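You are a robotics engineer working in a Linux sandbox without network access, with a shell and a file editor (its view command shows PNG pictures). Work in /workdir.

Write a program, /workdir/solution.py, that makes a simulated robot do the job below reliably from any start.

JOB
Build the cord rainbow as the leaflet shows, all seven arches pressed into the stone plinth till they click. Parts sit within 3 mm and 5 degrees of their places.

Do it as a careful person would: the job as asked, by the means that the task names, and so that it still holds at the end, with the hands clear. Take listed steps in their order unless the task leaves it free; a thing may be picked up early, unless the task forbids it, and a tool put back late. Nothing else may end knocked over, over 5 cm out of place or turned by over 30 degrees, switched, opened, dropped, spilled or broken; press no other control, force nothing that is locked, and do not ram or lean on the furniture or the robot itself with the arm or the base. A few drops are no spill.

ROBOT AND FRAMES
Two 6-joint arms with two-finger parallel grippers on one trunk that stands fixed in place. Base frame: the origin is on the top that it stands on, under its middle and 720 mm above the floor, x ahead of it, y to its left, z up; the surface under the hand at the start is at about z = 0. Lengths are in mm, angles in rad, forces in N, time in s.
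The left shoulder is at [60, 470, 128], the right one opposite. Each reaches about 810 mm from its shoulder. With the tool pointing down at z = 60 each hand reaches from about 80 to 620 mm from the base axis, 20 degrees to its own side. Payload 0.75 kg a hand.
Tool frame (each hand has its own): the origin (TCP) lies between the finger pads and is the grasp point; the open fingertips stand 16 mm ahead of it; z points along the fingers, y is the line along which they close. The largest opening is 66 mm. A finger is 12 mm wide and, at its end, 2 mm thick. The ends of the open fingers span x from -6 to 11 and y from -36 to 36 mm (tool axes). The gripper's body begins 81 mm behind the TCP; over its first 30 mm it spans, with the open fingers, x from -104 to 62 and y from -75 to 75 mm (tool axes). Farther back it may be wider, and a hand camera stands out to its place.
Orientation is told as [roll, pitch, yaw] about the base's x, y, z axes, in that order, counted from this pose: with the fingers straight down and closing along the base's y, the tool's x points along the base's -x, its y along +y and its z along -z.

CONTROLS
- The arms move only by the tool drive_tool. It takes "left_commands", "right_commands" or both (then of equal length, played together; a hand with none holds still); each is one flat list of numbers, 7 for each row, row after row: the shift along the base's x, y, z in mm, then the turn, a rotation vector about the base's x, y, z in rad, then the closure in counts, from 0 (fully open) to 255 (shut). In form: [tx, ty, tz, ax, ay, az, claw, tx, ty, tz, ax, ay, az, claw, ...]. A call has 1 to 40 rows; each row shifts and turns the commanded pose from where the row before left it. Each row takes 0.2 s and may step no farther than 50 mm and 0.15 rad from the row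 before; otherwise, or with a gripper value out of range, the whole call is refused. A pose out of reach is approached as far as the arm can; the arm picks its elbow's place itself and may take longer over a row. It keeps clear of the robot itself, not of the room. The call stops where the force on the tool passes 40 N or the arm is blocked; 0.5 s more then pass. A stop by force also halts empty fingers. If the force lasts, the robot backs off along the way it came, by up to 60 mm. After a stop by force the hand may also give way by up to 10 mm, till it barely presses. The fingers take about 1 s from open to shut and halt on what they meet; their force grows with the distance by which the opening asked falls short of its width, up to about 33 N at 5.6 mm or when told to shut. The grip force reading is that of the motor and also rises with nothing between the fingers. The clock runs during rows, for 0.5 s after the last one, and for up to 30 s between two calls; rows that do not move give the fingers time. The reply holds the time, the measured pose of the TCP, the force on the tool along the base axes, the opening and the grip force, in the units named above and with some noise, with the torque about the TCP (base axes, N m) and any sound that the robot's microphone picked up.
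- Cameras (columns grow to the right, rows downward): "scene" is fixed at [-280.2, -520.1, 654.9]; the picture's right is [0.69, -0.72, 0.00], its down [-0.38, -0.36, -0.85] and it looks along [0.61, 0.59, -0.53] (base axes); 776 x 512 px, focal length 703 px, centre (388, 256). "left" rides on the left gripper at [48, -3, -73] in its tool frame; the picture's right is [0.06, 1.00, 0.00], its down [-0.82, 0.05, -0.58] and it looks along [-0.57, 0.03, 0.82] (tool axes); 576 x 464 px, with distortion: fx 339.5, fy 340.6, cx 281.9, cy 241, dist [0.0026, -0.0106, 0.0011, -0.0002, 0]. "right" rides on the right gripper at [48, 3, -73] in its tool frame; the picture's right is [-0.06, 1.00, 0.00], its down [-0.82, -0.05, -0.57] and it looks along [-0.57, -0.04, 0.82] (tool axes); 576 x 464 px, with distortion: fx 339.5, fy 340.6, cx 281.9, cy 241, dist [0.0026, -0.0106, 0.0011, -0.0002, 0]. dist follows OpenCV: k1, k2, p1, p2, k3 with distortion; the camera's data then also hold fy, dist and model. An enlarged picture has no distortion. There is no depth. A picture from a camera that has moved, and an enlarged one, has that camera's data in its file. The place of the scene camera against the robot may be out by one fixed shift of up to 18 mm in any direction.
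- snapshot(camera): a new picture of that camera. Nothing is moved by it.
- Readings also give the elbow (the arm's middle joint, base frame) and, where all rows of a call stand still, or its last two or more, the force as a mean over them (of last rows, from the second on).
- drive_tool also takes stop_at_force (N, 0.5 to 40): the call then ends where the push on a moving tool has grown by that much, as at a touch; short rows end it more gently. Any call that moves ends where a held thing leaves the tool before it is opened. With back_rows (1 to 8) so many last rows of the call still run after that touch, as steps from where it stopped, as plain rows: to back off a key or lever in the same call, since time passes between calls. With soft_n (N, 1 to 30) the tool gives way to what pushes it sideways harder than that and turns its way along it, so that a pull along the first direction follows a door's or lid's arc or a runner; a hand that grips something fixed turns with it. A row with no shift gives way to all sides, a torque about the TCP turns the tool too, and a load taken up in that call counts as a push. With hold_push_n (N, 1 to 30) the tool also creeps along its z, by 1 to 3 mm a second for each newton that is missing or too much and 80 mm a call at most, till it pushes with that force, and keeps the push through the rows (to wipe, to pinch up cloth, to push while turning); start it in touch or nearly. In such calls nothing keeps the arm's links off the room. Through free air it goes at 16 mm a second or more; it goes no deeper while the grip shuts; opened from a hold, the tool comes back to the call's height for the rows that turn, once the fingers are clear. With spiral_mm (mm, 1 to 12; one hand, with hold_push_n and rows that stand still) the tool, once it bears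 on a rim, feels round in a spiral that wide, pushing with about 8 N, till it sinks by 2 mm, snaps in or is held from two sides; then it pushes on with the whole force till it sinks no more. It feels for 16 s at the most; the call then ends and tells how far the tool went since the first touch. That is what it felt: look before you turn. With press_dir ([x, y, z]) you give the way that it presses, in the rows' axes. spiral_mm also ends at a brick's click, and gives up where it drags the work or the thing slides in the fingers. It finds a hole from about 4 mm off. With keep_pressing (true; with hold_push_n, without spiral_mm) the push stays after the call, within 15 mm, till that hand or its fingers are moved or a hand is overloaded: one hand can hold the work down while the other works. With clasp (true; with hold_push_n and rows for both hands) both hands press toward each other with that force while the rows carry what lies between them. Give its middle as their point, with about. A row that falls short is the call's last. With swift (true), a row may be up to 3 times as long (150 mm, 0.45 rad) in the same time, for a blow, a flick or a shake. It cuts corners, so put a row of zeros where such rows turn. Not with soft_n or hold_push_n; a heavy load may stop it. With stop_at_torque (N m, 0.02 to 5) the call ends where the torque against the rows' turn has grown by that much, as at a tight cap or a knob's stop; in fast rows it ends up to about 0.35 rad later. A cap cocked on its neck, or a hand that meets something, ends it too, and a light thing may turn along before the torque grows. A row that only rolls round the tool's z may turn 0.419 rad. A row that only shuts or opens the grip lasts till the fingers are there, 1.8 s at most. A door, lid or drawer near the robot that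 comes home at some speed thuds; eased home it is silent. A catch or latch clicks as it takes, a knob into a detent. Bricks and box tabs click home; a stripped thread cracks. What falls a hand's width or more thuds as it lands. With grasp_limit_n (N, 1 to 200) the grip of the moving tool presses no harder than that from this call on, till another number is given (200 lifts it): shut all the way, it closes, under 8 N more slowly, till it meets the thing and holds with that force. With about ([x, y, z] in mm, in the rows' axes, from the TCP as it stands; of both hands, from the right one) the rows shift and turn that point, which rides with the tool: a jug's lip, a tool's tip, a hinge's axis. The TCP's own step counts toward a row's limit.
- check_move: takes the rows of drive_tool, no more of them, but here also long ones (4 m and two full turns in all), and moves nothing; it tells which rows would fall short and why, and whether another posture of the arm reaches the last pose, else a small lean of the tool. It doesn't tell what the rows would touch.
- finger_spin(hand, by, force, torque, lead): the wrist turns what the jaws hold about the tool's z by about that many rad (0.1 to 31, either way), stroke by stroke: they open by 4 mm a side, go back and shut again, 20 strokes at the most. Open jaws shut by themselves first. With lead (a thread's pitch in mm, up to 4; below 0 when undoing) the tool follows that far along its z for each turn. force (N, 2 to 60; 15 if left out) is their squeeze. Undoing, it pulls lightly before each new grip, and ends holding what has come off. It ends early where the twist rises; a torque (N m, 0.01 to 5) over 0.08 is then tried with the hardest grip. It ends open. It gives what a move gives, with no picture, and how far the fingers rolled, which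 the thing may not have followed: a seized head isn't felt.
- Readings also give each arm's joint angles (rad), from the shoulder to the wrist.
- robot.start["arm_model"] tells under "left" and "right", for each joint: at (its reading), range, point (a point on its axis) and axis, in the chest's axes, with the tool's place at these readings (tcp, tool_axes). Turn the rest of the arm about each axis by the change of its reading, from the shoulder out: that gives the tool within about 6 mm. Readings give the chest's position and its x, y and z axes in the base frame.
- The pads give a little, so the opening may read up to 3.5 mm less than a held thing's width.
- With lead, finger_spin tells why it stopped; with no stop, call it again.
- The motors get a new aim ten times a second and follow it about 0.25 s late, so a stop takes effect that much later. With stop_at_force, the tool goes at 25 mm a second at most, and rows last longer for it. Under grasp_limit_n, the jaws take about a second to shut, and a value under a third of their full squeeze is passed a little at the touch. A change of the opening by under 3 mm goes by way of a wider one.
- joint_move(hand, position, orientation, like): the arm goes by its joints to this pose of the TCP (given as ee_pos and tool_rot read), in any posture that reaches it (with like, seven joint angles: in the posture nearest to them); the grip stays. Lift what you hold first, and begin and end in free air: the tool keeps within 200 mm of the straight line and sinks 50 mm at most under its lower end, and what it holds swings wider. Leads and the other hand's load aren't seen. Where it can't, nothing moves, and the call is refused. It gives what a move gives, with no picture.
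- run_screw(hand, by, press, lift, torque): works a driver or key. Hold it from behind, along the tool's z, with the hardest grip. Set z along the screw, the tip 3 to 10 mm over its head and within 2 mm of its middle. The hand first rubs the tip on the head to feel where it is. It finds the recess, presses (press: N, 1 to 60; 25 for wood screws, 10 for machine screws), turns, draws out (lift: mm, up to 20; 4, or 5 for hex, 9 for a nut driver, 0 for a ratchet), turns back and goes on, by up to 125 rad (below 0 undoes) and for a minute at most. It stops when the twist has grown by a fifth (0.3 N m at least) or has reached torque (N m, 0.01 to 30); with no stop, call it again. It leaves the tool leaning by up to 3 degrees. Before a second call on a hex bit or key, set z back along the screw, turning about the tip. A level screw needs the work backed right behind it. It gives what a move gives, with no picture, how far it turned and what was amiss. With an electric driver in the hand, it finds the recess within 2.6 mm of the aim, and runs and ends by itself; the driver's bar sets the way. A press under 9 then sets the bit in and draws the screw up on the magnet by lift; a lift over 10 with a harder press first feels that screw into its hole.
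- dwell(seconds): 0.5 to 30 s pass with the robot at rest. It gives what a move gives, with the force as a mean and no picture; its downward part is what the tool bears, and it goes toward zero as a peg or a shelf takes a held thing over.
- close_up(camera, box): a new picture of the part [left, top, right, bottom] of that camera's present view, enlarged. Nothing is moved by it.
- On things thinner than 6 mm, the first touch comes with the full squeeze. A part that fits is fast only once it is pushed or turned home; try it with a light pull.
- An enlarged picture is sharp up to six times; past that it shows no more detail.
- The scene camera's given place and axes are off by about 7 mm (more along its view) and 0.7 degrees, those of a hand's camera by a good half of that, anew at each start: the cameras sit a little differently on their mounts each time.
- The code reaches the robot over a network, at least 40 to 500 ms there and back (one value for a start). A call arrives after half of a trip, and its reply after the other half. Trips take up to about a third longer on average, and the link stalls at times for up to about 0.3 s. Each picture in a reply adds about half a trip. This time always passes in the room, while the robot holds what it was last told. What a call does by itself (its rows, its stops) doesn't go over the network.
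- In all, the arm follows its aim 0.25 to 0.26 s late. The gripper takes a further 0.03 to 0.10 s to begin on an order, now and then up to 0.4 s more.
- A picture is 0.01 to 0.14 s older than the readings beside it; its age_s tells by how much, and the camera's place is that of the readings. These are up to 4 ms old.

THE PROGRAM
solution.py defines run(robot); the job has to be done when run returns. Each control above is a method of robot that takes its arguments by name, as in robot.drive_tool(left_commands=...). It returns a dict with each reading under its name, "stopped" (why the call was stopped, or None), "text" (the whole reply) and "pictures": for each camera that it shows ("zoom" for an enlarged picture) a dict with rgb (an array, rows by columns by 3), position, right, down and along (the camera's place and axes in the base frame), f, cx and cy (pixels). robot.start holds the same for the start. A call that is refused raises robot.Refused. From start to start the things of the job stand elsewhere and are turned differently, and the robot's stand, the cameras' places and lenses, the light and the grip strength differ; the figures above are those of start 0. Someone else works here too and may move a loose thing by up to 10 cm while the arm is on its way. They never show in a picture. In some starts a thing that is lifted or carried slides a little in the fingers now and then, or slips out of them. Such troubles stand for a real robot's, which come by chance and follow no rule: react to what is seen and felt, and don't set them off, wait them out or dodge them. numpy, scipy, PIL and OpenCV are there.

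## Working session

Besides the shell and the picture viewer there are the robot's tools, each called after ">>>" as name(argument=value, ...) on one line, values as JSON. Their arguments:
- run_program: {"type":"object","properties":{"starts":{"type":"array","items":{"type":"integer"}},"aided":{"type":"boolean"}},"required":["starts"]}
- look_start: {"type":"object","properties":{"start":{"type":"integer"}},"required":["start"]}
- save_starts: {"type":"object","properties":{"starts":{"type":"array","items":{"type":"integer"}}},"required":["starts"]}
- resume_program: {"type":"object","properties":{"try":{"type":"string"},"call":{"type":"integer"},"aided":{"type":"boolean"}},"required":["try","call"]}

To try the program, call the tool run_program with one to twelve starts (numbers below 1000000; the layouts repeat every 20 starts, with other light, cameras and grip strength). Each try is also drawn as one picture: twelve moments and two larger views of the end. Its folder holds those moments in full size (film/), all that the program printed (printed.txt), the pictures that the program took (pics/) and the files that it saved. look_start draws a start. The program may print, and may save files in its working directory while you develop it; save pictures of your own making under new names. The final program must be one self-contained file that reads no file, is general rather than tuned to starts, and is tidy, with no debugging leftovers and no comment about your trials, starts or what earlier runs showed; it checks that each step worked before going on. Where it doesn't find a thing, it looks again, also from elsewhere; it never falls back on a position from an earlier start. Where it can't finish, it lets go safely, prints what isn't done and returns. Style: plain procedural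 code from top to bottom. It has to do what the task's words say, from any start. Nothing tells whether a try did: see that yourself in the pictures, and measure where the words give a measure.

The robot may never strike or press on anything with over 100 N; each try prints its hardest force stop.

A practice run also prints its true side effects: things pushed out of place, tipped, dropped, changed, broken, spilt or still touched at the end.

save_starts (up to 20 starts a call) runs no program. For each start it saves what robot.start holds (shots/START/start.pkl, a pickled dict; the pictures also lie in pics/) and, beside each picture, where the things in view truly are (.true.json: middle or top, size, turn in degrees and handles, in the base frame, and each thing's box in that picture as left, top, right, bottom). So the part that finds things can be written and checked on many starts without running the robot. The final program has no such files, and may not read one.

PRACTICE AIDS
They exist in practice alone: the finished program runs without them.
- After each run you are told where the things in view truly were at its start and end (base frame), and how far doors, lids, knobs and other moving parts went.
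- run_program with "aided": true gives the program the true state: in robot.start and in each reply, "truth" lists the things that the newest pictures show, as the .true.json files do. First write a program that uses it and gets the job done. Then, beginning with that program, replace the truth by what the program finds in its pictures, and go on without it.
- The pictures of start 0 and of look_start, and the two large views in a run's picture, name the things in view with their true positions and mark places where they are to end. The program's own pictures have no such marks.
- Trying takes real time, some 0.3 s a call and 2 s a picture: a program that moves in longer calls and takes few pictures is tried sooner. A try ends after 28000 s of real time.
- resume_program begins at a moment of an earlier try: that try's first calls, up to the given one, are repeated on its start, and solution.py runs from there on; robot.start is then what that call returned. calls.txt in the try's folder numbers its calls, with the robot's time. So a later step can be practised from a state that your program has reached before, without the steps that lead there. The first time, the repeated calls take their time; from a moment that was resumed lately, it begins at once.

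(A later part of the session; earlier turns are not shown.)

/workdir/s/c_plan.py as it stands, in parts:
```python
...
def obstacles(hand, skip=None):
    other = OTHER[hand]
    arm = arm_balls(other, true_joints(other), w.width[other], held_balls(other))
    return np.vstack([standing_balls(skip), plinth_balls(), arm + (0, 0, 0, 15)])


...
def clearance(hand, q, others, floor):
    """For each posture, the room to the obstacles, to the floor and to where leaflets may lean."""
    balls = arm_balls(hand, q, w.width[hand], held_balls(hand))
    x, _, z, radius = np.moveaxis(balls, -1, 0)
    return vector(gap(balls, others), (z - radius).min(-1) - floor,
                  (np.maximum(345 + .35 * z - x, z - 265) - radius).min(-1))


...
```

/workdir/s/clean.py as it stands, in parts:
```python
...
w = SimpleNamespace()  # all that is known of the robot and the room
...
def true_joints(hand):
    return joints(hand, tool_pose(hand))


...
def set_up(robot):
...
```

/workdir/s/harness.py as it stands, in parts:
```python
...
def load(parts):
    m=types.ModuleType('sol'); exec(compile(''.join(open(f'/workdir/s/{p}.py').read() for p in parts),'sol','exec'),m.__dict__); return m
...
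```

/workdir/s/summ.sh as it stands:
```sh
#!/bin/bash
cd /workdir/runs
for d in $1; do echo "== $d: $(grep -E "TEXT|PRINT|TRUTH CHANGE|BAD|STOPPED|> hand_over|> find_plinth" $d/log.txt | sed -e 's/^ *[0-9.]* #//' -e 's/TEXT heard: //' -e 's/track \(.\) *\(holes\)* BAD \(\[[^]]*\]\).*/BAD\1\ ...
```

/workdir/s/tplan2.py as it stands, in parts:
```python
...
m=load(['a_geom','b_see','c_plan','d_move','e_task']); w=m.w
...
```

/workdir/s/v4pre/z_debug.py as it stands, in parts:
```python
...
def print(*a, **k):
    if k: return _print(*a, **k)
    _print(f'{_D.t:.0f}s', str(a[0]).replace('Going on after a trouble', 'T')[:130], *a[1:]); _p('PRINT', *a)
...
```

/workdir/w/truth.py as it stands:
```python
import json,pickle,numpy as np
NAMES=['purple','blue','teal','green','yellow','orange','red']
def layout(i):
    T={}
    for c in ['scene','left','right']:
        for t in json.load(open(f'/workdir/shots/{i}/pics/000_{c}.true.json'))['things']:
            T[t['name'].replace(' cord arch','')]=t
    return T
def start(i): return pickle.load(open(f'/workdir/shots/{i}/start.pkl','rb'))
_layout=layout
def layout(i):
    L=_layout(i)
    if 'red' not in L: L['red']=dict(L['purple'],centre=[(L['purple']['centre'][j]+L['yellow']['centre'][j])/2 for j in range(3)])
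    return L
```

```bash
cd /workdir; ls runs/025_start118 runs/025_start118/*/ | head -70; cat runs/025_start118/calls.txt | cut -c1-220 | head -30; cat s/tplan2.py; cat s/z_debug.py
```

```text
runs/025_start118:
calls.txt
film
film.png
lag.pkl
log.txt
pics
printed.txt
solution.py

runs/025_start118/film/:
00_0s.png
01_5s.png
02_5s.png
03_14s.png
04_14s.png
05_23s.png
06_23s.png
07_32s.png
08_32s.png
09_41s.png
10_41s.png
11_45s.png

runs/025_start118/pics/:
000_left.json
000_left.png
000_right.json
000_right.png
000_scene.json
000_scene.png
008_right.json
008_right.png
011_right.json
011_right.png
015_right.json
015_right.png
019_right.json
019_right.png
023_right.json
023_right.png
1 0.8 s joint_move
2 1.6 s joint_move
3 3.1 s drive_tool
4 4.1 s drive_tool
5 5.4 s drive_tool
6 9.4 s drive_tool
7 9.5 s snapshot
8 14.4 s drive_tool
9 14.5 s snapshot
10 18.6 s drive_tool
11 23.1 s drive_tool
12 23.2 s snapshot
13 27.4 s drive_tool
14 32.5 s drive_tool
15 32.5 s snapshot
16 37.1 s drive_tool
17 41.2 s drive_tool
18 41.2 s snapshot
19 45.1 s drive_tool
from harness import *
import truth,time
m=load(['a_geom','b_see','c_plan','d_move','e_task']); w=m.w
def setup(i):
    S=truth.start(i); L=truth.layout(i); m.set_up(types.SimpleNamespace(start=S))
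    p=L['stone plinth']; w.plinth=m.shift(*p['centre'][:2],34)@m.turn('z',np.radians(p['yaw']))
    for k,n in enumerate(m.NAMES):
        w.slots[k]=m.shift(*L[n]['centre'][:2],22)@m.turn('z',np.radians(L[n]['yaw'])); w.loose[k]=w.slots[k]@m.shift(z=m.HEIGHTS[k])
    for h in m.HANDS: w.q[h]=m.joints(h,m.shift(250,.92*w.shoulder[h][1],330)@m.DOWN)
if __name__=='__main__':
  mode=sys.argv[1]; rng=np.random.default_rng(0)
  for i in map(int,sys.argv[2:]):
    setup(i); out=[]; t0=time.time()
    for k in range(7):
        w.k=w.seated=k
        if mode=='up':
            c,h,g=m.plan_grasp(k,w.loose[k],{h:m.crown_grips(h,k) for h in m.HANDS})
            out.append(f'{h and h[0]}{c:.0f}')
        else:
            for _ in range(200):
                s=rng.uniform(); c=w.slots[k][:3,3]*s+(1-s)*w.plinth[:3,3]+rng.normal(0,50,3)
                T=m.shift(c[0],c[1],6.2)@m.turn('z',rng.uniform(0,7))@m.turn('x',np.pi/2)@m.shift(z=m.HEIGHTS[k]/2)
                b=m.balls_at(T,m.arch_balls(k))
                if m.over_ground(b)>0 and b[:,0].max()<450 and b[:,0].min()>70: break
            else: out.append('skip'); del w.loose[k]; continue
            w.loose[k]=T; s=''
            try:
                h,g=m.choose_grasp(k,m.HANDS); s=h[0]
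                q0=dict(w.q); w.q[h]=m.joints(h,T@g); w.arch=T; m.take_hold(h,k); del w.loose[k]
                s+=f'^{m.way_out(h,k)[2]:.1f}'
                for _ in range(3):
                    if m.fit_to_seat(k): break
                    tk=m.OTHER[w.holder]; 
                    q,g=m.plan_hand_over(*m.crown_grips(tk,k)) or m.plan_hand_over(*m.side_grips(k)); w.q[w.holder]=q; w.q[tk]=q0[tk]; w.width[w.holder]=11
                    v=m.plan_view(tk,m.arch_points(k,m.arch_pose()),(200,340),(-.2,1.3)); w.q[tk]=v; w.width[tk]=22
                    above=m.clear_of(tk,m.arch_pose()@g,-(m.arch_pose()@g)[:3,2],40); n=len(m.plan_route(tk,m.joints(tk,above)))
                    w.q[tk]=m.joints(tk,m.arch_pose()@g); gv=w.holder; m.take_hold(tk,k); s+=f'>{tk[0]}{n}'
                    w.q[gv]=m.joints(gv,m.tool_pose(gv)@m.shift(z=-50)); m.plan_route(gv,q0[gv]); w.q[gv]=q0[gv]
                    m.plan_route(tk,m.joints(tk,m.over_seat(k,m.HOVER[k])))
                s+=' ok' if m.fit_to_seat(k) else ' UNFIT'
            except m.Trouble as e: s+=f' [{e}] {T[:2,3].round()}'
            w.holder=None; out.append(s); w.width=dict.fromkeys(m.HANDS,66)
            for h in m.HANDS: w.q[h]=m.joints(h,m.shift(250,.92*w.shoulder[h][1],330)@m.DOWN)
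        w.loose.pop(k,None)
    print(i,' | '.join(out),f'{time.time()-t0:.0f}s',flush=True)


# ================================================================ DEBUG (practice only)
import pickle, traceback, time as _time
np.set_printoptions(precision=1, suppress=True, linewidth=220)
_D = SimpleNamespace(t=0., n=0, truth={}, log=None, saved=0, lag=[], drops=0, faked=0)
_MODE = '@MODE@'
def _p(*a):
    print(f'{_D.t:6.1f} #{_D.n}', *a, file=_D.log, flush=True)
_print = print
def print(*a, **k):
    if k: return _print(*a, **k)
    _print(f'{_D.t:.0f}s', str(a[0]).replace('Going on after a trouble', 'T')[:130], *a[1:]); _p('PRINT', *a)
class _Robot:
    def __init__(s, r): s.r, s.start = r, r.start
    def __getattr__(s, name):
        f = getattr(s.r, name)
        def g(**k):
            r = f(**k); _D.n += 1; _D.t = r.get('time', _D.t)
            for l in r['text'].splitlines():
                if l.startswith('heard') or 'short' in l or 'left the' in l: _p('TEXT', l[:200])
            if r.get('stopped'): _p('STOPPED', r['stopped'], {h: (r[h + '_ee_pos'], r[h + '_ft_force']) for h in HANDS})
            if 'left_ft_force' in r: _D.last = r
            for t in r.get('truth', []):
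                if not any(s in t['name'] for s in ('arch', 'plinth', 'leaflet')): continue
                key = t['name'] + (str(t['size'][0]) if 'rack' in t['name'] else '')
                now = np.r_[t['centre'], t.get('yaw', 0), t.get('tilt', 0)]
                old = _D.truth.get(key)
                mine = t['name'].startswith(NAMES[w.k]) if hasattr(w, 'k') else False
                if old is None and 'leaflet' in key: _p('TRUTH', key, now)
                if old is not None and abs(old - now).max() > 1.5 and not (mine and (w.holder or w.seated > w.k)) and 'leaflet' not in key: _p('TRUTH CHANGE', key, old, '->', now)
                if old is None or abs(old - now).max() > 1.5 or mine: _D.truth[key] = now
            return r
        return g
def _overlay(pic, name):
    marks, x, sur = w.last_fit; im = np.ascontiguousarray(pic['rgb'][..., ::-1]).astype(np.uint8)
    for k in marks:
        T = nudge(x[SHAKE]) @ inverse(camera_pose(pic, x)) @ k.part.pose(x)
        for p in project(pic, place(T, k.part.points)): cv2.circle(im, (int(p[0] + .5), int(p[1] + .5)), 1, (0, 0, 0), -1)
        for p, d in zip(project(pic, place(T, k.points)), misses(pic, k, x[None])[0]):
            cv2.circle(im, (int(p[0] + .5), int(p[1] + .5)), 1, (255, 255, 255) if abs(d) < .2 + 2 * k.part.noise + .7 * k.pixel else (255, 0, 255), -1)
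    cv2.imwrite(name, im)
def _state():
    return pickle.dumps({k: v for k, v in vars(w).items() if k not in ('robot', 'last_fit', 'lens')})
def _slim(p): return {k: v for k, v in p.items() if k != 'maps'}
_track = track
def track(picture, names, holes=None):
    st = _state(); before = w.x.copy()
    tips0 = place(inverse(plinth_pose()) @ arch_pose(), pin_tips(w.k))
    bad = _track(picture, names, holes)
    marks, x, sur = w.last_fit
    s = ''
    for k in marks:
        c = np.zeros(len(k.free), bool); c[k.found] = abs(misses(picture, k, x[None])[0]) < .2 + 2 * k.part.noise + .7 * k.pixel
        s += f"{k.part.name}:{c.sum()}/{len(k.points)}/{k.free.sum()} "
        if k.part.name == 'arch': s += f"legs {c[:6].sum()}/{k.free[:6].sum()},{c[-6:].sum()}/{k.free[-6:].sum()} "
    s += f'sur{sur:.0f}'
    if 'arch' in names or 'near arch' in names:
        tips = place(inverse(plinth_pose()) @ arch_pose(), pin_tips(w.k))
        s += f' dtips {(tips - tips0).ravel()}'
        if w.holder: s += f' held {(w.arch @ nudge(w.x[ARCH]))[:3, 3]} {np.degrees(w.x[ARCH][3:])}'
    _p('track', picture['camera'][0], 'holes' if holes else '', 'BAD ' + str(bad) if bad else 'ok', s)
    if bad and _D.saved < 14:
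        _D.saved += 1; _overlay(picture, f'bad_{_D.n}_{_D.saved}.png')
        pickle.dump((st, _slim(picture), names, holes), open(f'bad_{_D.n}_{_D.saved}.pkl', 'wb'))
    return bad
_search = search_anyhow
def search_anyhow(pictures, k):
    pickle.dump((_state(), [_slim(p) for p in pictures], k, _D.truth.get(NAMES[k] + ' cord arch')), open(f'lying_{_D.n}.pkl', 'wb'))
    T, sh = _search(pictures, k)
    _p('search_anyhow', np.round(sh * 100), None if T is None else f'{place(T, vector([0], 0, -(HEIGHTS[k] + PIN - CORD) / 2))[0]} tilt {np.degrees(np.arccos(T[2, 2])):.0f}', 'truth', _D.truth.get(NAMES[k] + ' cord arch'))
    return T, sh
_follow = follow
def follow(hand, path, *a, **k):
    q0, aim0 = w.q[hand].copy(), w.aim[hand].copy()
    _follow(hand, path, *a, **k)
    _D.lag.append((hand, q0, aim0, np.array(path), w.aim[hand].copy(), w.q[hand].copy(), a, k, w.holder == hand, w.k, _D.last[hand + '_ft_force'], _D.last[hand + '_wrist_torque'], _D.n))
_straight = straight
def straight(hand, T, speed=8., learn=True):
    d0 = difference(tool_pose(hand), T)
    _straight(hand, T, speed, learn)
    d = difference(T, tool_pose(hand))
    s = ''
    if w.holder == hand:
        tips = place(inverse(plinth_pose()) @ arch_pose(), pin_tips(w.k)); tips = tips[np.argsort(tips[:, 0])]
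        if abs(tips[:, 1]).max() < 20: s = f'pins {(tips - pin_tips(w.k) * [1, 1, 0]).ravel()}'
    _p('straight', hand[0], f'{length(d0[:3]):.1f} err', d[:3], f'{np.degrees(length(d[3:])):.1f}deg', s, 'F', _D.last[hand + '_ft_force'], 'w', w.width[hand])
_go = go
def go(hand, goal):
    if 'drop' in _MODE and w.holder == hand and _D.drops < 2 and w.k in _D.drop_at:
        _D.drop_at.remove(w.k); _D.drops += 1
        q = true_joints(hand); route = plan_route(hand, goal); share = _D.rng.uniform(0, 1.0)
        _go(hand, q + share * (route[0] - q) if len(route) == 1 else route[0])
        _p('FORCED DROP', w.k, arch_pose()[:3, 3]); w.claw[hand] = 100; drive(hand, [], 5)
    _go(hand, goal); T = tool_pose(hand); d = difference(links(hand, goal)[2], T)
    _p('go', hand[0], T[:3, 3], 'err', d[:3], f'{np.degrees(length(d[3:])):.1f}deg', 'w', w.width[hand])
_build = build
def build():
    if 'pop' in _MODE and w.seated in _D.pop_at and not w.holder:
        _D.pop_at.remove(w.seated); k = w.k = w.seated - 1; hand = _D.seater; _p('FORCED POP', k)
        park(OTHER[hand]); grips, costs = crown_grips(hand, k); grip = grips[np.argmin(costs + 1000 * abs(grips[:, 1, 2]))]
        above = shift(z=40) @ seat_pose(k) @ grip; open_to(hand, PICK_WIDTH); go(hand, joints(hand, above)); settle(hand, above, 1.5)
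        around = seat_pose(k) @ grip @ shift(z=14 * min(k, _D.rng.integers(1, 4)) / -grip[2, 2]); settle(hand, around, 1); open_to(hand, 0)
        c = w.clicks
        for z in (2, 4, 6):
            straight(hand, shift(z=z) @ around, 1, learn=False)
            if w.clicks < c: break
        open_to(hand, PICK_WIDTH); straight(hand, above); print(f'popped {c - w.clicks}')
    _build()
_insert = insert
def insert(hand, k):
    _D.seater = hand; _insert(hand, k)
def _fake(what):
    a, r = _D.rng.uniform(0, 7), _D.rng.uniform(15, 100)
    centre = plinth_pose()[:3, 3] if what == 'plinth' else w.loose[w.k][:3, 3]
    M = shift(r * np.cos(a), r * np.sin(a), 0) @ shift(*centre) @ turn('z', _D.rng.normal(0, .2)) @ shift(*-centre)
    if what == 'plinth': w.plinth = M @ w.plinth
    else:
        for k in w.loose:
            if k % 2 == w.k % 2: w.loose[k], w.slots[k] = M @ w.loose[k], M @ w.slots[k]
    print(f'faked {what} {w.k} by {r:.0f}')
_watch = watch
def watch(hand, k, unlike=()):
    if 'move' in _MODE and k == _D.move_at[0]: _D.move_at[0] = -1; _fake('plinth')
    _watch(hand, k, unlike)
_pick = pick
def pick(k):
    if 'move' in _MODE and k == _D.move_at[1] and k in w.loose: _D.move_at[1] = -1; _fake('rack')
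    _pick(k)
_check_held = check_held
def check_held(hand, k):
    if 'late' in _MODE and k in _D.drop_at and _D.rng.uniform() < .4:
        _D.drop_at.remove(k); _p('FORCED DROP', k, pins_off(k)); w.claw[hand] = 180; drive(hand, [], 4)
    return _check_held(hand, k)
_open_to = open_to
def open_to(hand, width):
    T = tool_pose(hand); c = w.claw[hand]; _open_to(hand, width)
    if c != w.claw[hand]: _p('open', hand[0], width, '->', w.width[hand], _D.last[hand + '_gripper_force'], 'shifted', (inverse(T) @ tool_pose(hand))[:3, 3])
def _wrap(name, show=lambda r, *a: ''):
    f = globals()[name]
    def g(*a, **k):
        _p('>', name, *[x for x in a if isinstance(x, (str, int))])
        r = f(*a, **k); s = show(r, *a)
        if s: _p('<', name, s)
        return r
    globals()[name] = g
_K = np.r_[[1000] * 9, [1] * 9, [1000] * 3]
_wrap('calibrate', lambda r, h: f'{w.x[ARM[h]] * _K} plinth {plinth_pose()[:3, 3]} balance {w.balance[h] * 100}')
_wrap('plan_grasp', lambda r, *a: f'{r[0]:.1f} {r[1]} ' + ('' if r[2] is None else f'at {r[2][:3, 3]} z {r[2][:3, 2] * 100}'))
_wrap('plan_hand_over', lambda r, *a: r and f'{r[0]} at {r[1][:3, 3]} z {r[1][:3, 2] * 100}')
_wrap('spot_arches', lambda r, *a: f'missing {r} ' + str({k: np.round(T[:2, 3]).astype(int).tolist() for k, T in w.loose.items()}))
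for _n in ('spot_plinth', 'lower_pins', 'check_held', 'height_over_seat', 'grasp', 'way_out', 'locate'): _wrap(_n, lambda r, *a: str(r))
for _n in ('pick', 'insert', 'press', 'press_home', 'find_plinth', 'find_arches', 'let_go', 'hand_over', 'search_table', 'put_back', 'find_held', 'anchor', 'back_off'): _wrap(_n)
_run = run
def run(robot):
    _D.log = open('log.txt', 'w'); t = _time.process_time()
    _D.rng = np.random.default_rng(int(robot.start['pictures']['scene']['rgb'].sum())); _D.drop_at = list(_D.rng.permutation(7)[:2])
    _D.pop_at = list(_D.rng.permutation([2, 3, 4, 5, 6])[:2]); _D.move_at = list(_D.rng.integers(0, 7, 2))
    r = _Robot(robot); r.Refused = robot.Refused
    try: _run(r)
    except Exception: _print(traceback.format_exc()[-900:])
    _print(f'END t={_D.t:.0f} calls={_D.n} cpu={_time.process_time() - t:.0f} seated={w.seated} clicks={w.clicks}')
    pickle.dump(_D.lag, open('lag.pkl', 'wb'))
    _D.log.close()
```

View /workdir/runs/025_start118/film.png

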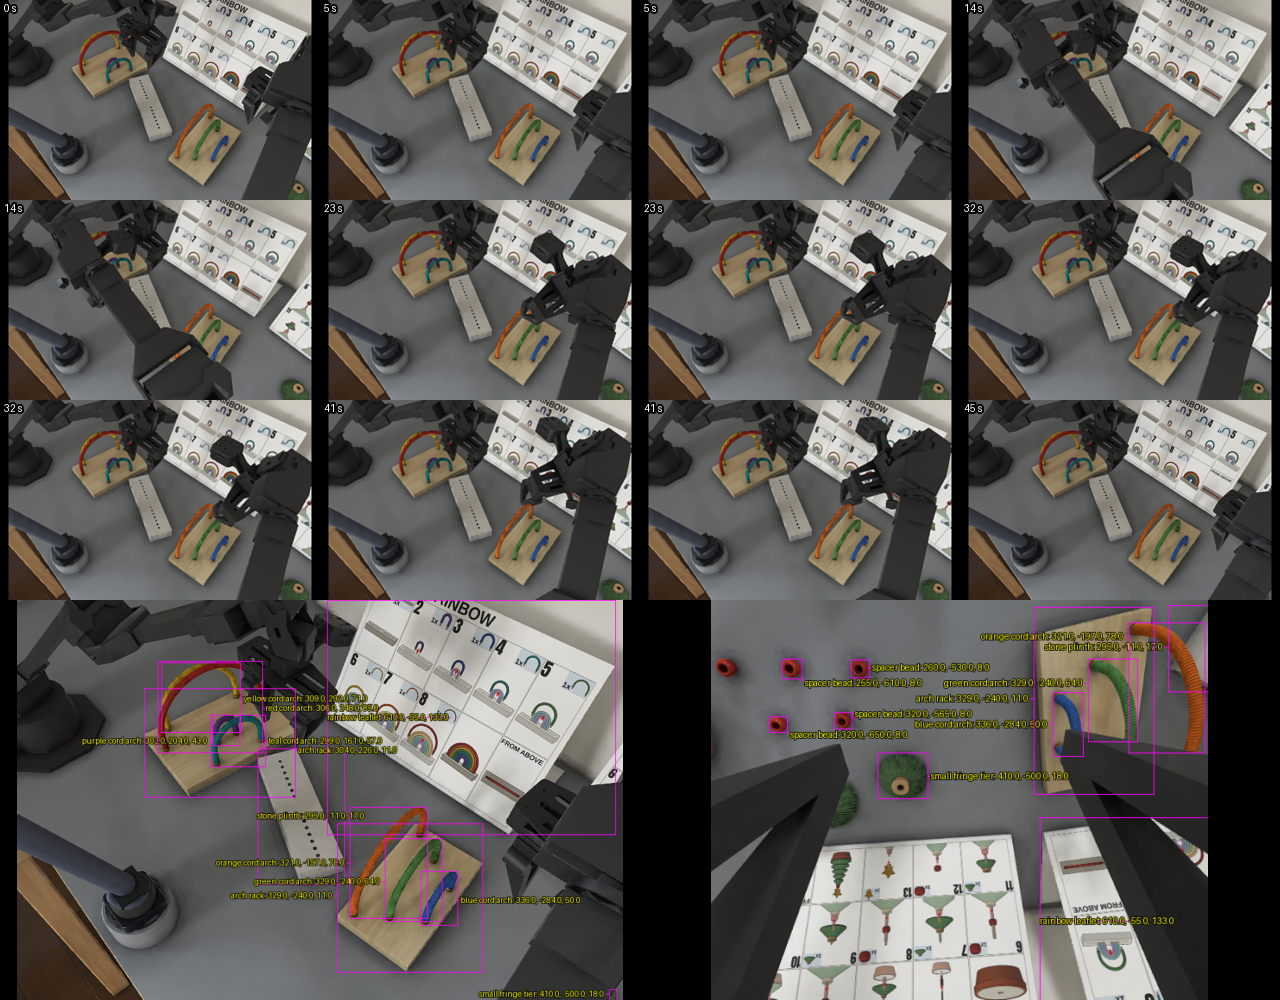

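>>> save_starts(starts=[118])

```text
shots/118: start.pkl, pics/000_scene.true.json, pics/000_right.true.json, pics/000_left.true.json
```

```bash
cd /workdir/s; cat > t118.py <<'EOF'
from tplan2 import *
S=pickle.load(open('/workdir/shots/118/start.pkl','rb'))
m.set_up(types.SimpleNamespace(start=S))
for h in m.HANDS: print(h,S[h+'_ee_pos'],S[h+'_tool_rot'],S[h+'_joint angles'],w.q[h], m.clearance(h,m.true_joints(h),m.obstacles(h),m.CANOPY))
import glob
for p in sorted(glob.glob('/workdir/shots/*/start.pkl'),key=lambda p:int(p.split('/')[-2])):
    S=pickle.load(open(p,'rb')); m.set_up(types.SimpleNamespace(start=S))
    print(p.split('/')[-2],*[f"{np.array(S[h+'_ee_pos'])} {m.clearance(h,m.true_joints(h),m.obstacles(h),m.CANOPY)}" for h in m.HANDS])
EOF
python t118.py
```

```text
left [290.2, 1.7, 231.2] [0.01, 0.005, 0.0] [1.115, 0.822, 0.0, 0.253, 0.0, 2.079, 1.112] [-1.11  0.82  0.26 -0.    2.07 -1.11] [209.46  13.57  67.93]
right [297.6, -380.2, 311.4] [-0.005, 0.005, 0.002] [0.363, -0.307, 0.0, 1.611, -0.002, 1.845, 0.36] [ 0.36 -0.31  1.61 -0.    1.85  0.36] [209.46  51.45 138.93]
0 [395.9 469.6 273.1] [381.28  57.64  33.19] [ 341.7 -378.1  278.6] [386.18  55.33  89.26]
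1 [289.3  23.  231.6] [114.34  33.33  68.4 ] [ 318.4 -272.   270.2] [114.34  57.33  97.54]
2 [396.7 469.5 263.5] [381.21  57.9   28.96] [ 318.9 -401.5  267.8] [385.92  52.41  95.01]
3 [396.6 470.5 277.3] [381.33  57.76  34.01] [ 269.2 -405.1  282.6] [390.58  44.74 109.83]
4 [283.3  62.2 281.9] [ 80.67  42.58 109.2 ] [ 290.9 -202.1  305.8] [ 80.67  57.96 133.11]
5 [395.4 470.  204.2] [380.97  22.88   9.6 ] [ 266.  -323.3  342.5] [362.15  52.63 170.03]
6 [339.8 101.  231.8] [171.4   47.14  58.9 ] [ 334.1 -251.6  276.9] [171.4   57.89  96.37]
7 [345.7  77.4 231.7] [227.57  40.32  58.78] [ 428.2 -327.6  234.1] [227.57  52.68 -12.71]
8 [319.7 154.  272.3] [122.65  55.22  99.6 ] [ 320.9 -150.1  233. ] [122.65  51.41  60.13]
9 [275.6  91.3 279. ] [144.71  50.93 106.3 ] [ 355.4 -220.9  234. ] [144.71  52.59  59.81]
10 [294.7 197.7 291.7] [122.43  57.93 119.01] [341.1 -95.9 232.3] [122.43  46.18  59.6 ]
11 [441.6 309.8 267.2] [218.89  54.69 -14.23] [345.2 -78.9 231.6] [218.89  40.98  58.59]
12 [310.2 171.5 253.7] [296.69  56.96  81.  ] [ 396.  -470.9  251.4] [381.13  57.57  25.59]
13 [342.3  91.9 231.5] [121.88  45.15  58.6 ] [ 357.4 -216.4  233.6] [121.88  52.11  57.9 ]
14 [396.7 469.8 298.1] [381.99  57.87  41.18] [ 317.5 -485.2  302.4] [369.9   51.68 121.79]
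15 [396.1 470.9 276.8] [381.43  57.96  34.35] [ 328.  -397.8  280.9] [385.43  53.78 103.82]
16 [347.6 287.4 256. ] [385.8   57.81  75.51] [ 396.3 -470.3  251.4] [380.92  57.68  25.24]
17 [395.4 470.8 204.7] [380.96  23.38   9.79] [ 346.4 -450.8  334. ] [379.79  55.65 104.01]
18 [395.5 470.  204.7] [380.96  23.38   9.57] [ 266.5 -322.8  349.9] [363.79  53.07 177.5 ]
19 [288.9  27.1 232.1] [216.23  35.4   69.57] [ 394.3 -358.2  233.8] [216.23  52.38  21.06]
20 [290.6   3.3 231.8] [200.49  14.39  67.43] [ 279.3 -368.2  315.1] [200.49  49.78 142.47]
21 [395.6 471.1 204.7] [381.14  23.38   9.6 ] [ 371.8 -453.6  320.6] [380.69  57.41  73.97]
22 [395.8 469.6 204.5] [381.17  23.18   9.32] [ 284.7 -307.5  344.8] [368.78  55.47 169.47]
23 [395.8 470.3 204.6] [381.17  23.27   9.31] [ 289.8 -302.2  351.9] [371.89  56.29 166.89]
24 [350.2  56.8 231.8] [119.31  31.92  58.94] [ 336.5 -248.7  234. ] [119.31  52.58  61.28]
25 [395.3 469.9 204.3] [381.06  22.98   9.7 ] [ 259.2 -361.4  321.2] [376.28  47.84 148.85]
26 [347.9  68.3 231.3] [128.57  37.04  58.38] [ 337.8 -246.6  234.2] [128.57  52.79  61.56]
27 [346.   77.2 231.8] [206.39  40.42  58.88] [ 338.9 -310.6  279.3] [206.39  57.16  92.36]
28 [321.  149.6 233.5] [87.68 51.94 60.64] [ 331.5 -124.6  232.8] [87.68 51.21 59.93]
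29 [327.6 135.2 265. ] [141.98  52.78  92.12] [ 299.8 -189.5  297.9] [141.98  57.65 125.24]
30 [349.3 231.  233.5] [113.15  51.94  60.64] [347.6 -69.  232.2] [113.15  37.69  59.3 ]
31 [319.  271.1 234.4] [145.47  52.93  61.9 ] [284.8 -55.3 275.4] [145.47  40.55 102.64]
32 [323.7 265.4 234. ] [350.3   52.45  61.23] [ 395.8 -470.7  230.6] [380.74  49.28  18.47]
33 [339.8 100.5 231.9] [38.6  47.36 59.18] [ 331.1 -124.6  232.9] [38.6  51.31 60.11]
34 [397.3 469.7 306.1] [382.14  58.02  43.37] [ 297.8 -375.4  310.4] [390.8   51.83 137.76]
35 [396.3 471.1 281.8] [381.61  57.88  35.89] [ 334.2 -359.9  286.5] [387.64  55.6   99.6 ]
36 [337.3 247.  234.5] [352.79  53.08  61.7 ] [ 396.  -469.8  229.7] [380.98  48.38  17.89]
37 [396.4 470.4 272.7] [381.27  57.74  32.59] [ 344.2 -415.1  276.9] [382.92  54.79  86.26]
38 [396.7 470.  286.8] [381.47  57.72  37.15] [ 279.7 -372.4  290.4] [390.95  48.61 117.93]
39 [289.2  23.8 232.3] [228.32  33.96  69.35] [ 382.6 -427.1  285.4] [279.76  57.41  50.83]
118 [290.2   1.7 231.2] [209.46  13.57  67.93] [ 297.6 -380.2  311.4] [209.46  51.45 138.93]
```

```bash
cd /workdir/runs; grep -n -B14 -A10 "PRINT" 025_start131/log.txt | cut -c1-230 | head -60; ../s/summ.sh '025*' 200
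```

```text
242- 260.9 #143 straight l 33.5 err [-0.1 -0.6 -0.7] 0.2deg  F [-5.7, 19.9, -2.8] w 21.9
243- 260.9 #144 track l  ok near arch:41/41/41 sur1 dtips [ 0.7 -0.7 -0.1  0.6 -0.7 -0.1]
244- 262.4 #145 straight l 18.6 err [-0.7  0.7 -0.9] 0.4deg  F [1.2, -5.7, 5.3] w 21.9
245- 263.6 #146 straight l 1.3 err [ 0.8  1.5 -1.7] 0.2deg  F [2.7, -14.8, -1.4] w 21.9
246- 264.8 #147 straight l 2.4 err [ 1.1 -0.5  0.5] 0.3deg  F [-6.1, 23.3, -5.1] w 21.9
247- 265.9 #148 straight l 1.3 err [ 1.  -0.6  0.5] 0.2deg  F [-1.3, 8.7, -1.6] w 21.9
248- 267.1 #149 straight l 1.2 err [-1.   0.8 -0.2] 0.4deg  F [-1.9, 8.8, 0.1] w 21.9
249- 268.6 #150 open l 0 -> 11.0 33.3 shifted [-0.3 -0.   0.2]
250- 268.6 #150 < grasp True
251- 268.6 #150 > way_out left 3
252- 268.6 #150 < way_out [ 0. -0.  1.]
253- 270.4 #151 straight l 20.0 err [ 0.2  0.4 -3.8] 0.5deg  F [-3.7, 20.3, -6.1] w 11.0
254- 271.7 #152 straight l 22.0 err [-1.3 -0.7 -1.2] 0.8deg  F [-5.9, 25.9, -6.9] w 11.0
255- 271.7 #152 > insert left 3
256: 271.7 #152 PRINT Going on after a trouble: no place to look from for the right hand.
257- 271.7 #152 > find_held 3
258- 280.5 #153 go l [239.6  71.4 289.8] err [-0.4  0.9 -0.2] 0.4deg w 11.0
259- 286.2 #154 go r [ 290.7 -199.5  367.3] err [-0.5 -0.9 -0.3] 0.3deg w 66.2
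260- 290.6 #156 go r [130.1 -71.  368. ] err [-0.9  0.2 -0.1] 0.2deg w 66.2
261- 293.1 #158 go r [ 90.4 -89.  230.7] err [-0.6 -0.4  0.9] 0.5deg w 66.2
262- 301.0 #160 go r [391.1 -38.1 335.1] err [-0.9 -1.6 -0.9] 0.4deg w 66.2
263- 301.0 #161 > locate 3
264- 301.0 #161 search_anyhow [95. 89. 93. 92.] [253.3  76.  232.8] tilt 22 truth [ 253.   76.  235. -180.   22.]
265- 301.0 #161 track r  ok arch:48/48/61 legs 6/6,5/6 sur1 dtips [-0.2 -1.1 -0.3 -0.4 -1.2  0.3] held [ 4.7 -1.  12.3] [-0.8 -0.3 -0. ]
266- 301.0 #161 track r  ok arch:55/55/55 legs 6/6,6/6 sur1 dtips [-0.4  0.4 -0.  -0.2  0.2 -0.3] held [ 5.1  0.1 12.6] [-0.4 -0.1  0.1]
== 025_start112: 3 > find_plinth;57 snap;93 pop;95 snap;108 snap;139 snap;170 snap;203 snap;237 snap;274 snap;
== 025_start113: 3 > find_plinth;19 BADr['plinth'];19 > find_plinth;47 TC purple cord [317. 306. 43. -12. 0.];63 snap;93 snap;123 snap;155 snap;189 snap;221 snap;253 snap;
== 025_start114: 3 > find_plinth;62 snap;95 snap;101 BADl['arch'];134 snap;175 snap;213 snap;249 snap;283 snap;
== 025_start115: 3 > find_plinth;64 PRINT : the purple arch has turned in the fingers.;74 > hand_over 0;94 > hand_over 0;132 snap;167 snap;217 snap;255 snap;287 snap;320 snap;334 TC arch rack168.0 [ 274. 285. 11. -103
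== 025_start116: 3 > find_plinth;55 snap;91 snap;123 snap;156 snap;187 snap;223 snap;272 snap;
== 025_start117: 3 > find_plinth;67 snap;103 snap;109 BADl['arch'];137 snap;170 snap;202 snap;239 snap;291 pop, snap;296 pop;314 snap, snap;
== 025_start118: 3 > find_plinth;10 PRINT : no free way for the left hand.;10 > find_plinth;13 PRINT : no free way for the left hand.;13 > find_plinth;16 PRINT : no free way for the left hand.;16 > find_plinth;19 PRIN
== 025_start119: 3 > find_plinth;57 snap;89 snap;122 snap;154 snap;193 snap;225 snap;231 BADl['arch'];256 snap;
== 025_start126: 3 > find_plinth;62 snap;94 snap;127 snap;157 snap;187 snap;221 snap;257 snap;
== 025_start127: 3 > find_plinth;54 snap;94 snap;126 snap;169 snap;211 snap;245 snap;282 snap;
== 025_start128: 3 > find_plinth;61 snap;75 TC blue cord [ 365. -111. 50. 30. 2.];76 TC green cord [344. -71. 64. 31. 0.];76 TC orange cord [322. -34. 78. 31. 0.];76 TC arch rack124.0 [344. -71. 11. -59. 0.];106 snap;
== 025_start131: 3 > find_plinth;62 snap;84 TC blue cord [291. -95. 50. 2. 2.];102 snap;132 snap;152 PRINT : no place to look from for the right hand.;180 snap;212 snap;244 snap;274 snap;
```

```bash
cd /workdir/runs; for s in 115 128; do echo == $s; grep -n -B22 -A3 "turned in the fingers" 025_start$s/log.txt | cut -c1-250 | head -60; done
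```

```text
== 115
81- 119.6 #51 < check_held True
82- 119.6 #52 track l  ok near arch:13/13/13 sur3 dtips [-0.  -0.7  0.1 -0.  -0.5  0. ] held [ 3.4 -0.  10.6] [-4.1  0.5  1.7]
83- 121.3 #53 straight l 2.5 err [-0.1 -0.7  0.1] 0.3deg pins [-0.6  0.2 44.2 -0.6  0.  44.2] F [-18.5, 21.1, -8.4] w 10.9
84- 123.2 #54 straight l 36.2 err [ 0.1  0.5 -1.9] 0.3deg pins [0.5 0.2 6.1 0.5 0.4 6.1] F [20.3, -24.3, 3.7] w 10.9
85- 123.2 #54 > check_held left 0
86- 123.2 #55 track r  ok plinth:180/180/180 arch:22/22/22 legs 6/6,6/6 sur5 dtips [ 0.1  0.4 -0.8  0.1  0.4 -0.8] held [ 3.3  0.3 11.2] [-4.   0.5  1.7]
87- 123.2 #55 < check_held True
88- 123.2 #55 > lower_pins left 0
89- 124.7 #56 straight l 3.1 err [-0.6  0.5  1.4] 0.1deg pins [0.5 0.8 3.7 0.5 0.8 3.7] F [6.0, -5.8, -3.3] w 10.9
90- 125.9 #57 straight l 1.9 err [-0.4 -0.2 -1.4] 0.3deg pins [0.1 0.5 0.5 0.1 0.4 0.7] F [-16.8, 20.5, -6.0] w 10.9
91- 127.3 #58 straight l 3.6 err [ 0.6 -1.4  3.4] 0.5deg pins [-1.5 -1.6  0.5 -1.5 -1.5  0.3] F [16.8, -19.5, 3.5] w 10.9
92- 128.9 #59 straight l 5.6 err [ 2.1 -2.   5.4] 1.0deg pins [-2.1 -3.8  0.7 -2.1 -3.6  0.3] F [-3.5, 4.2, 5.2] w 10.9
93- 128.9 #59 < lower_pins False
94- 130.5 #60 straight l 10.0 err [ 0.2  0.5 -0.4] 0.2deg pins [ 0.4 -0.2  9.7  0.4 -0.1  9.6] F [-15.6, 16.6, -5.4] w 10.9
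95- 130.5 #60 > check_held left 0
96- 130.5 #61 track r  ok plinth:183/184/184 arch:23/23/23 legs 6/6,6/6 sur2 dtips [ 0.2  0.1 -0.4  0.2  0.1 -0.3] held [ 3.2  0.5 11.5] [-4.1  0.3  1.7]
97- 130.5 #61 < check_held True
98- 136.6 #62 go r [ 157.  -227.8  242.4] err [-0.2  1.1 -0.7] 0.3deg w 66.1
99- 136.6 #62 > check_held left 0
100- 136.6 #63 track r  ok plinth:181/184/184 arch:21/21/21 legs 6/6,6/6 sur11 dtips [-0.5 -2.5 -0.4 -0.5 -2.4 -0.6] held [ 2.7  0.  12.1] [-5.6  0.5  1.7]
101- 136.6 #63 < check_held True
102- 136.6 #64 track l  ok near arch:13/13/13 sur2 dtips [ 0.2 -0.5  0.2  0.2 -0.4  0.3] held [ 2.6 -0.1 11.8] [-6.3  0.4  1.9]
103: 136.6 #64 PRINT Going on after a trouble: the purple arch has turned in the fingers.
104- 136.6 #64 > find_held 0
105- 140.8 #65 go r [ 249.  -430.9  330.3] err [-1.   1.4  0.3] 0.4deg w 66.1
106- 144.7 #66 go l [239.5  69.7 287.6] err [-0.5 -0.8 -2.4] 0.2deg w 10.9
== 128
267- 311.5 #149 straight r 20.0 err [-1.2  0.1 -2.8] 0.5deg  F [-0.9, -0.1, -8.6] w 11.0
268- 312.9 #150 straight r 12.0 err [-0.1 -0.8 -2. ] 0.2deg  F [-0.8, 0.4, -8.2] w 11.0
269- 312.9 #150 > insert right 3
270- 314.8 #151 open l 66 -> 65.9 0.1 shifted [-0.   0.2 -0.1]
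271- 319.3 #152 go l [235.4 380.5 324.2] err [ 1.3 -0.2 -0.2] 0.3deg w 65.9
272- 319.3 #153 track l  ok plinth:125/125/129 2:42/42/42 sur0
273- 328.6 #154 go r [272.1 153.  204.6] err [-0.3 -0.4 -0.8] 0.4deg w 10.9
274- 328.6 #154 > check_held right 3
275- 328.6 #155 track l  BAD ['plinth', 2, 'arch'] plinth:125/126/127 2:32/32/32 arch:60/60/60 legs 6/6,6/6 sur81 dtips [0. 0. 0. 0. 0. 0.] held [ 4.1 -0.  10.4] [0. 0. 0.]
276- 328.6 #155 track l  ok plinth:126/127/128 2:38/38/42 sur0
277- 328.6 #155 track l  BAD ['arch'] arch:60/60/60 legs 6/6,6/6 sur80 dtips [0. 0. 0. 0. 0. 0.] held [ 4.1 -0.  10.4] [0. 0. 0.]
278- 328.6 #155 track l  ok arch:60/60/60 legs 6/6,6/6 sur5 dtips [1.3 2.9 2.5 0.8 6.2 2.8] held [ 5.5 -1.8 13.5] [0.9 0.1 1.5]
279- 328.6 #155 < check_held False
280- 334.3 #156 go l [ 89.5 185.5 224.6] err [ 0.9  0.6 -1.1] 0.3deg w 65.9
281- 334.3 #156 > check_held right 3
282- 334.3 #157 track l  ok plinth:119/120/123 2:28/28/28 arch:57/57/57 legs 6/6,6/6 sur7 dtips [0.9 1.7 2.3 0.6 3.3 1.6] held [ 3.2  0.3 13.6] [1.2 0.5 2.2]
283- 334.3 #157 < check_held True
284- 339.4 #158 go l [187.4 329.4 318. ] err [ 1.6 -0.3  0.2] 0.4deg w 65.9
285- 339.4 #158 > check_held right 3
286- 339.4 #159 track l  ok plinth:124/124/125 2:38/38/38 arch:52/52/52 legs 6/6,6/6 sur3 dtips [-0.  -0.3  0.1 -0.1 -0.2  0.2] held [ 3.2  0.2 13.4] [1.1 0.5 2.3]
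287- 339.4 #159 < check_held True
288- 339.4 #160 track r  ok near arch:4/4/4 sur0 dtips [-0. -0. -0. -0. -0. -0.] held [ 3.1  0.  13.4] [1.1 0.5 2.3]
289: 339.4 #160 PRINT Going on after a trouble: the green arch has turned in the fingers.
290- 339.4 #160 > find_held 3
291- 345.0 #161 go l [251.  432.1 330.8] err [ 1.  -0.3  0.8] 0.2deg w 65.9
292- 349.6 #162 go r [240.6 -68.9 290.3] err [0.6 1.6 0.3] 0.3deg w 10.9
```

```bash
cd /workdir/runs; grep -n -B14 -A6 "TRUTH CHANGE" 025_start128/log.txt | cut -c1-220 | head -50; echo; grep -n -B8 -A3 "TRUTH CHANGE" 025_start113/log.txt | cut -c1-220 | head -30; echo; grep -n "TRUTH CHANGE" 025_start115/log.txt 025_start131/log.txt | cut -c1-220
```

```text
109- 152.2 #64 < plan_grasp 79.0 right at [-1.2 -4.  10.1] z [ 37.6  38.3 -84.4]
110- 156.2 #65 go l [252.4 432.  330.4] err [ 2.4 -0.4  0.4] 0.3deg w 38.3
111- 158.7 #66 go r [ 380.7 -238.1  262.1] err [-0.2 -0.6 -1. ] 0.4deg w 65.9
112- 158.7 #67 track r  ok arch:41/41/41 legs 6/6,6/6 sur0 dtips [-0.2  0.3 -0.2 -0.2 -1.5 -0.2]
113- 158.7 #67 > plan_grasp 1
114- 158.7 #67 < plan_grasp 79.1 right at [-1.2 -4.  10.1] z [ 37.6  38.3 -84.4]
115- 158.7 #67 > grasp right
116- 161.8 #68 open r 22.0 -> 22.3 0.1 shifted [ 2.4 -0.2 -0.4]
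117- 167.2 #69 go r [ 368.1 -135.   128.5] err [-0.   1.4 -1.2] 0.1deg w 22.3
118- 167.2 #70 track r  ok near arch:22/22/22 sur1 dtips [-0.1 -0.1  0.1 -0.1 -0.1  0.1]
119- 169.3 #71 straight r 20.3 err [-0.5  1.  -0.9] 0.1deg  F [-9.5, -8.6, 0.1] w 22.3
120- 169.3 #72 track r  ok near arch:18/18/20 sur1 dtips [-0.   0.2 -0.  -0.   0.2 -0. ]
121- 171.3 #73 straight r 17.0 err [ 0.7 -0.2  1. ] 0.2deg  F [-8.3, -8.8, -0.1] w 22.3
122- 172.6 #74 straight r 1.2 err [ 0.  -0.1  0.4] 0.4deg  F [3.0, 2.0, 5.8] w 22.3
123: 174.2 #75 TRUTH CHANGE blue cord arch [ 366. -112.   50.   29.    0.] -> [ 365. -111.   50.   30.    2.]
124- 174.2 #75 open r 0 -> 11.9 29.9 shifted [0.4 0.7 0.4]
125- 174.2 #75 < grasp True
126- 174.2 #75 > way_out right 1
127- 174.2 #75 < way_out [-0.  0.  1.]
128: 176.2 #76 TRUTH CHANGE green cord arch [345. -73.  64.  29.   0.] -> [344. -71.  64.  31.   0.]
129: 176.2 #76 TRUTH CHANGE orange cord arch [323. -35.  78.  29.   0.] -> [322. -34.  78.  31.   0.]
130: 176.2 #76 TRUTH CHANGE arch rack124.0 [345. -73.  11. -61.   0.] -> [344. -71.  11. -59.   0.]
131- 176.2 #76 straight r 20.0 err [-0.1  0.2 -1.1] 0.4deg  F [-0.9, 0.5, -8.2] w 11.1
132- 177.5 #77 straight r 12.0 err [-0.5 -0.2 -0.5] 0.2deg  F [0.4, -0.5, -8.1] w 11.1
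133- 177.5 #77 > insert right 1
134- 179.5 #78 open l 66 -> 66.0 0.1 shifted [-0.   0.2  0. ]
135- 183.2 #79 go l [202.2 390.7 262.7] err [ 1.2  0.9 -0.2] 0.3deg w 66.0
136- 183.2 #80 track l  ok plinth:161/162/165 0:29/29/29 sur1
--
244- 286.9 #138 > plan_grasp 3
245- 286.9 #138 < plan_grasp 91.2 right at [-2.3 -4.   9.9] z [ 46.2  38.3 -80. ]
246- 290.8 #139 go l [250.9 432.6 330.9] err [0.9 0.2 0.9] 0.4deg w 38.2
247- 295.3 #140 go r [ 368.  -179.7  260.5] err [-0.4  0.8 -0.3] 0.1deg w 65.1
248- 295.3 #141 track r  ok arch:67/67/67 legs 6/6,6/6 sur3 dtips [-0.4 -3.2 -0.6 -0.3  1.6 -0.6]
249- 295.3 #141 > plan_grasp 3
250- 295.3 #141 < plan_grasp 88.4 right at [-2.3 -4.   9.9] z [ 46.2  38.3 -80. ]
251- 295.3 #141 > grasp right
252- 298.2 #142 open r 22.0 -> 22.5 0.1 shifted [ 3.2 -2.1  0.5]
253- 303.9 #143 go r [343.2 -97.7 155.1] err [-0.   0.9 -0.3] 0.4deg w 22.5
254- 303.9 #144 track r  ok near arch:38/38/38 sur1 dtips [-0.   0.3 -0.1 -0.  -0.  -0.2]
255- 305.9 #145 straight r 21.8 err [-0.4  1.3  0.2] 0.4deg  F [-7.2, -8.6, -0.4] w 22.5
256- 305.9 #146 track r  ok near arch:32/32/32 sur0 dtips [ 0.   0.1 -0.   0.   0.  -0.1]
257- 307.9 #147 straight r 18.0 err [-0.3  0.  -0.2] 0.3deg  F [-8.0, -8.8, -0.2] w 22.5
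258: 309.5 #148 TRUTH CHANGE green cord arch [344. -71.  64.  31.   0.] -> [344. -68.  65.  35.   1.]
259: 309.5 #148 TRUTH CHANGE orange cord arch [322. -34.  78.  31.   0.] -> [320. -32.  78.  34.   0.]
260: 309.5 #148 TRUTH CHANGE arch rack124.0 [344. -71.  11. -59.   0.] -> [344. -68.  11. -56.   0.]
261- 309.5 #148 open r 0 -> 11.9 30.1 shifted [-1.5  1.7 -0.1]
262- 309.5 #148 < grasp True
263- 309.5 #148 > way_out right 3
264- 309.5 #148 < way_out [-0.  0.  1.]

70- 101.0 #40 < plan_grasp 134.1 left at [14.5  7.8  0. ] z [-24.2 -86.6 -43.8]
71- 101.0 #40 > grasp left
72- 104.4 #41 open l 22.0 -> 21.7 0.0 shifted [-0.5  0.4  0.6]
73- 108.3 #42 go l [333.6 289.8 138.7] err [ 0.9 -0.  -0.6] 0.0deg w 21.7
74- 108.3 #43 track l  ok near arch:7/7/7 sur1 dtips [ 0.1 -0.2 -0.  -0.  -0.6 -0. ]
75- 110.6 #44 straight l 41.7 err [ 0.7 -0.6  0.5] 0.2deg  F [1.6, -2.5, 6.1] w 21.7
76- 110.6 #45 track l  ok near arch:7/7/7 sur1 dtips [ 0.  -0.2 -0.  -0.  -0.4 -0. ]
77- 112.4 #46 straight l 18.6 err [-0.1  0.2 -0.4] 0.3deg  F [2.6, -1.5, 6.3] w 21.7
78: 113.9 #47 TRUTH CHANGE purple cord arch [317. 306.  43. -10.   0.] -> [317. 306.  43. -12.   0.]
79- 113.9 #47 open l 0 -> 10.9 26.7 shifted [-0.1 -0.1  0.7]
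80- 113.9 #47 < grasp True
81- 113.9 #47 > way_out left 0

025_start115/log.txt:546: 622.6 #334 TRUTH CHANGE arch rack168.0 [ 274.  285.   11. -106.    0.] -> [ 274.  285.   11. -103.    0.]
025_start131/log.txt:132: 155.1 #84 TRUTH CHANGE blue cord arch [291. -96.  50.   3.   0.] -> [291. -95.  50.   2.   2.]
```

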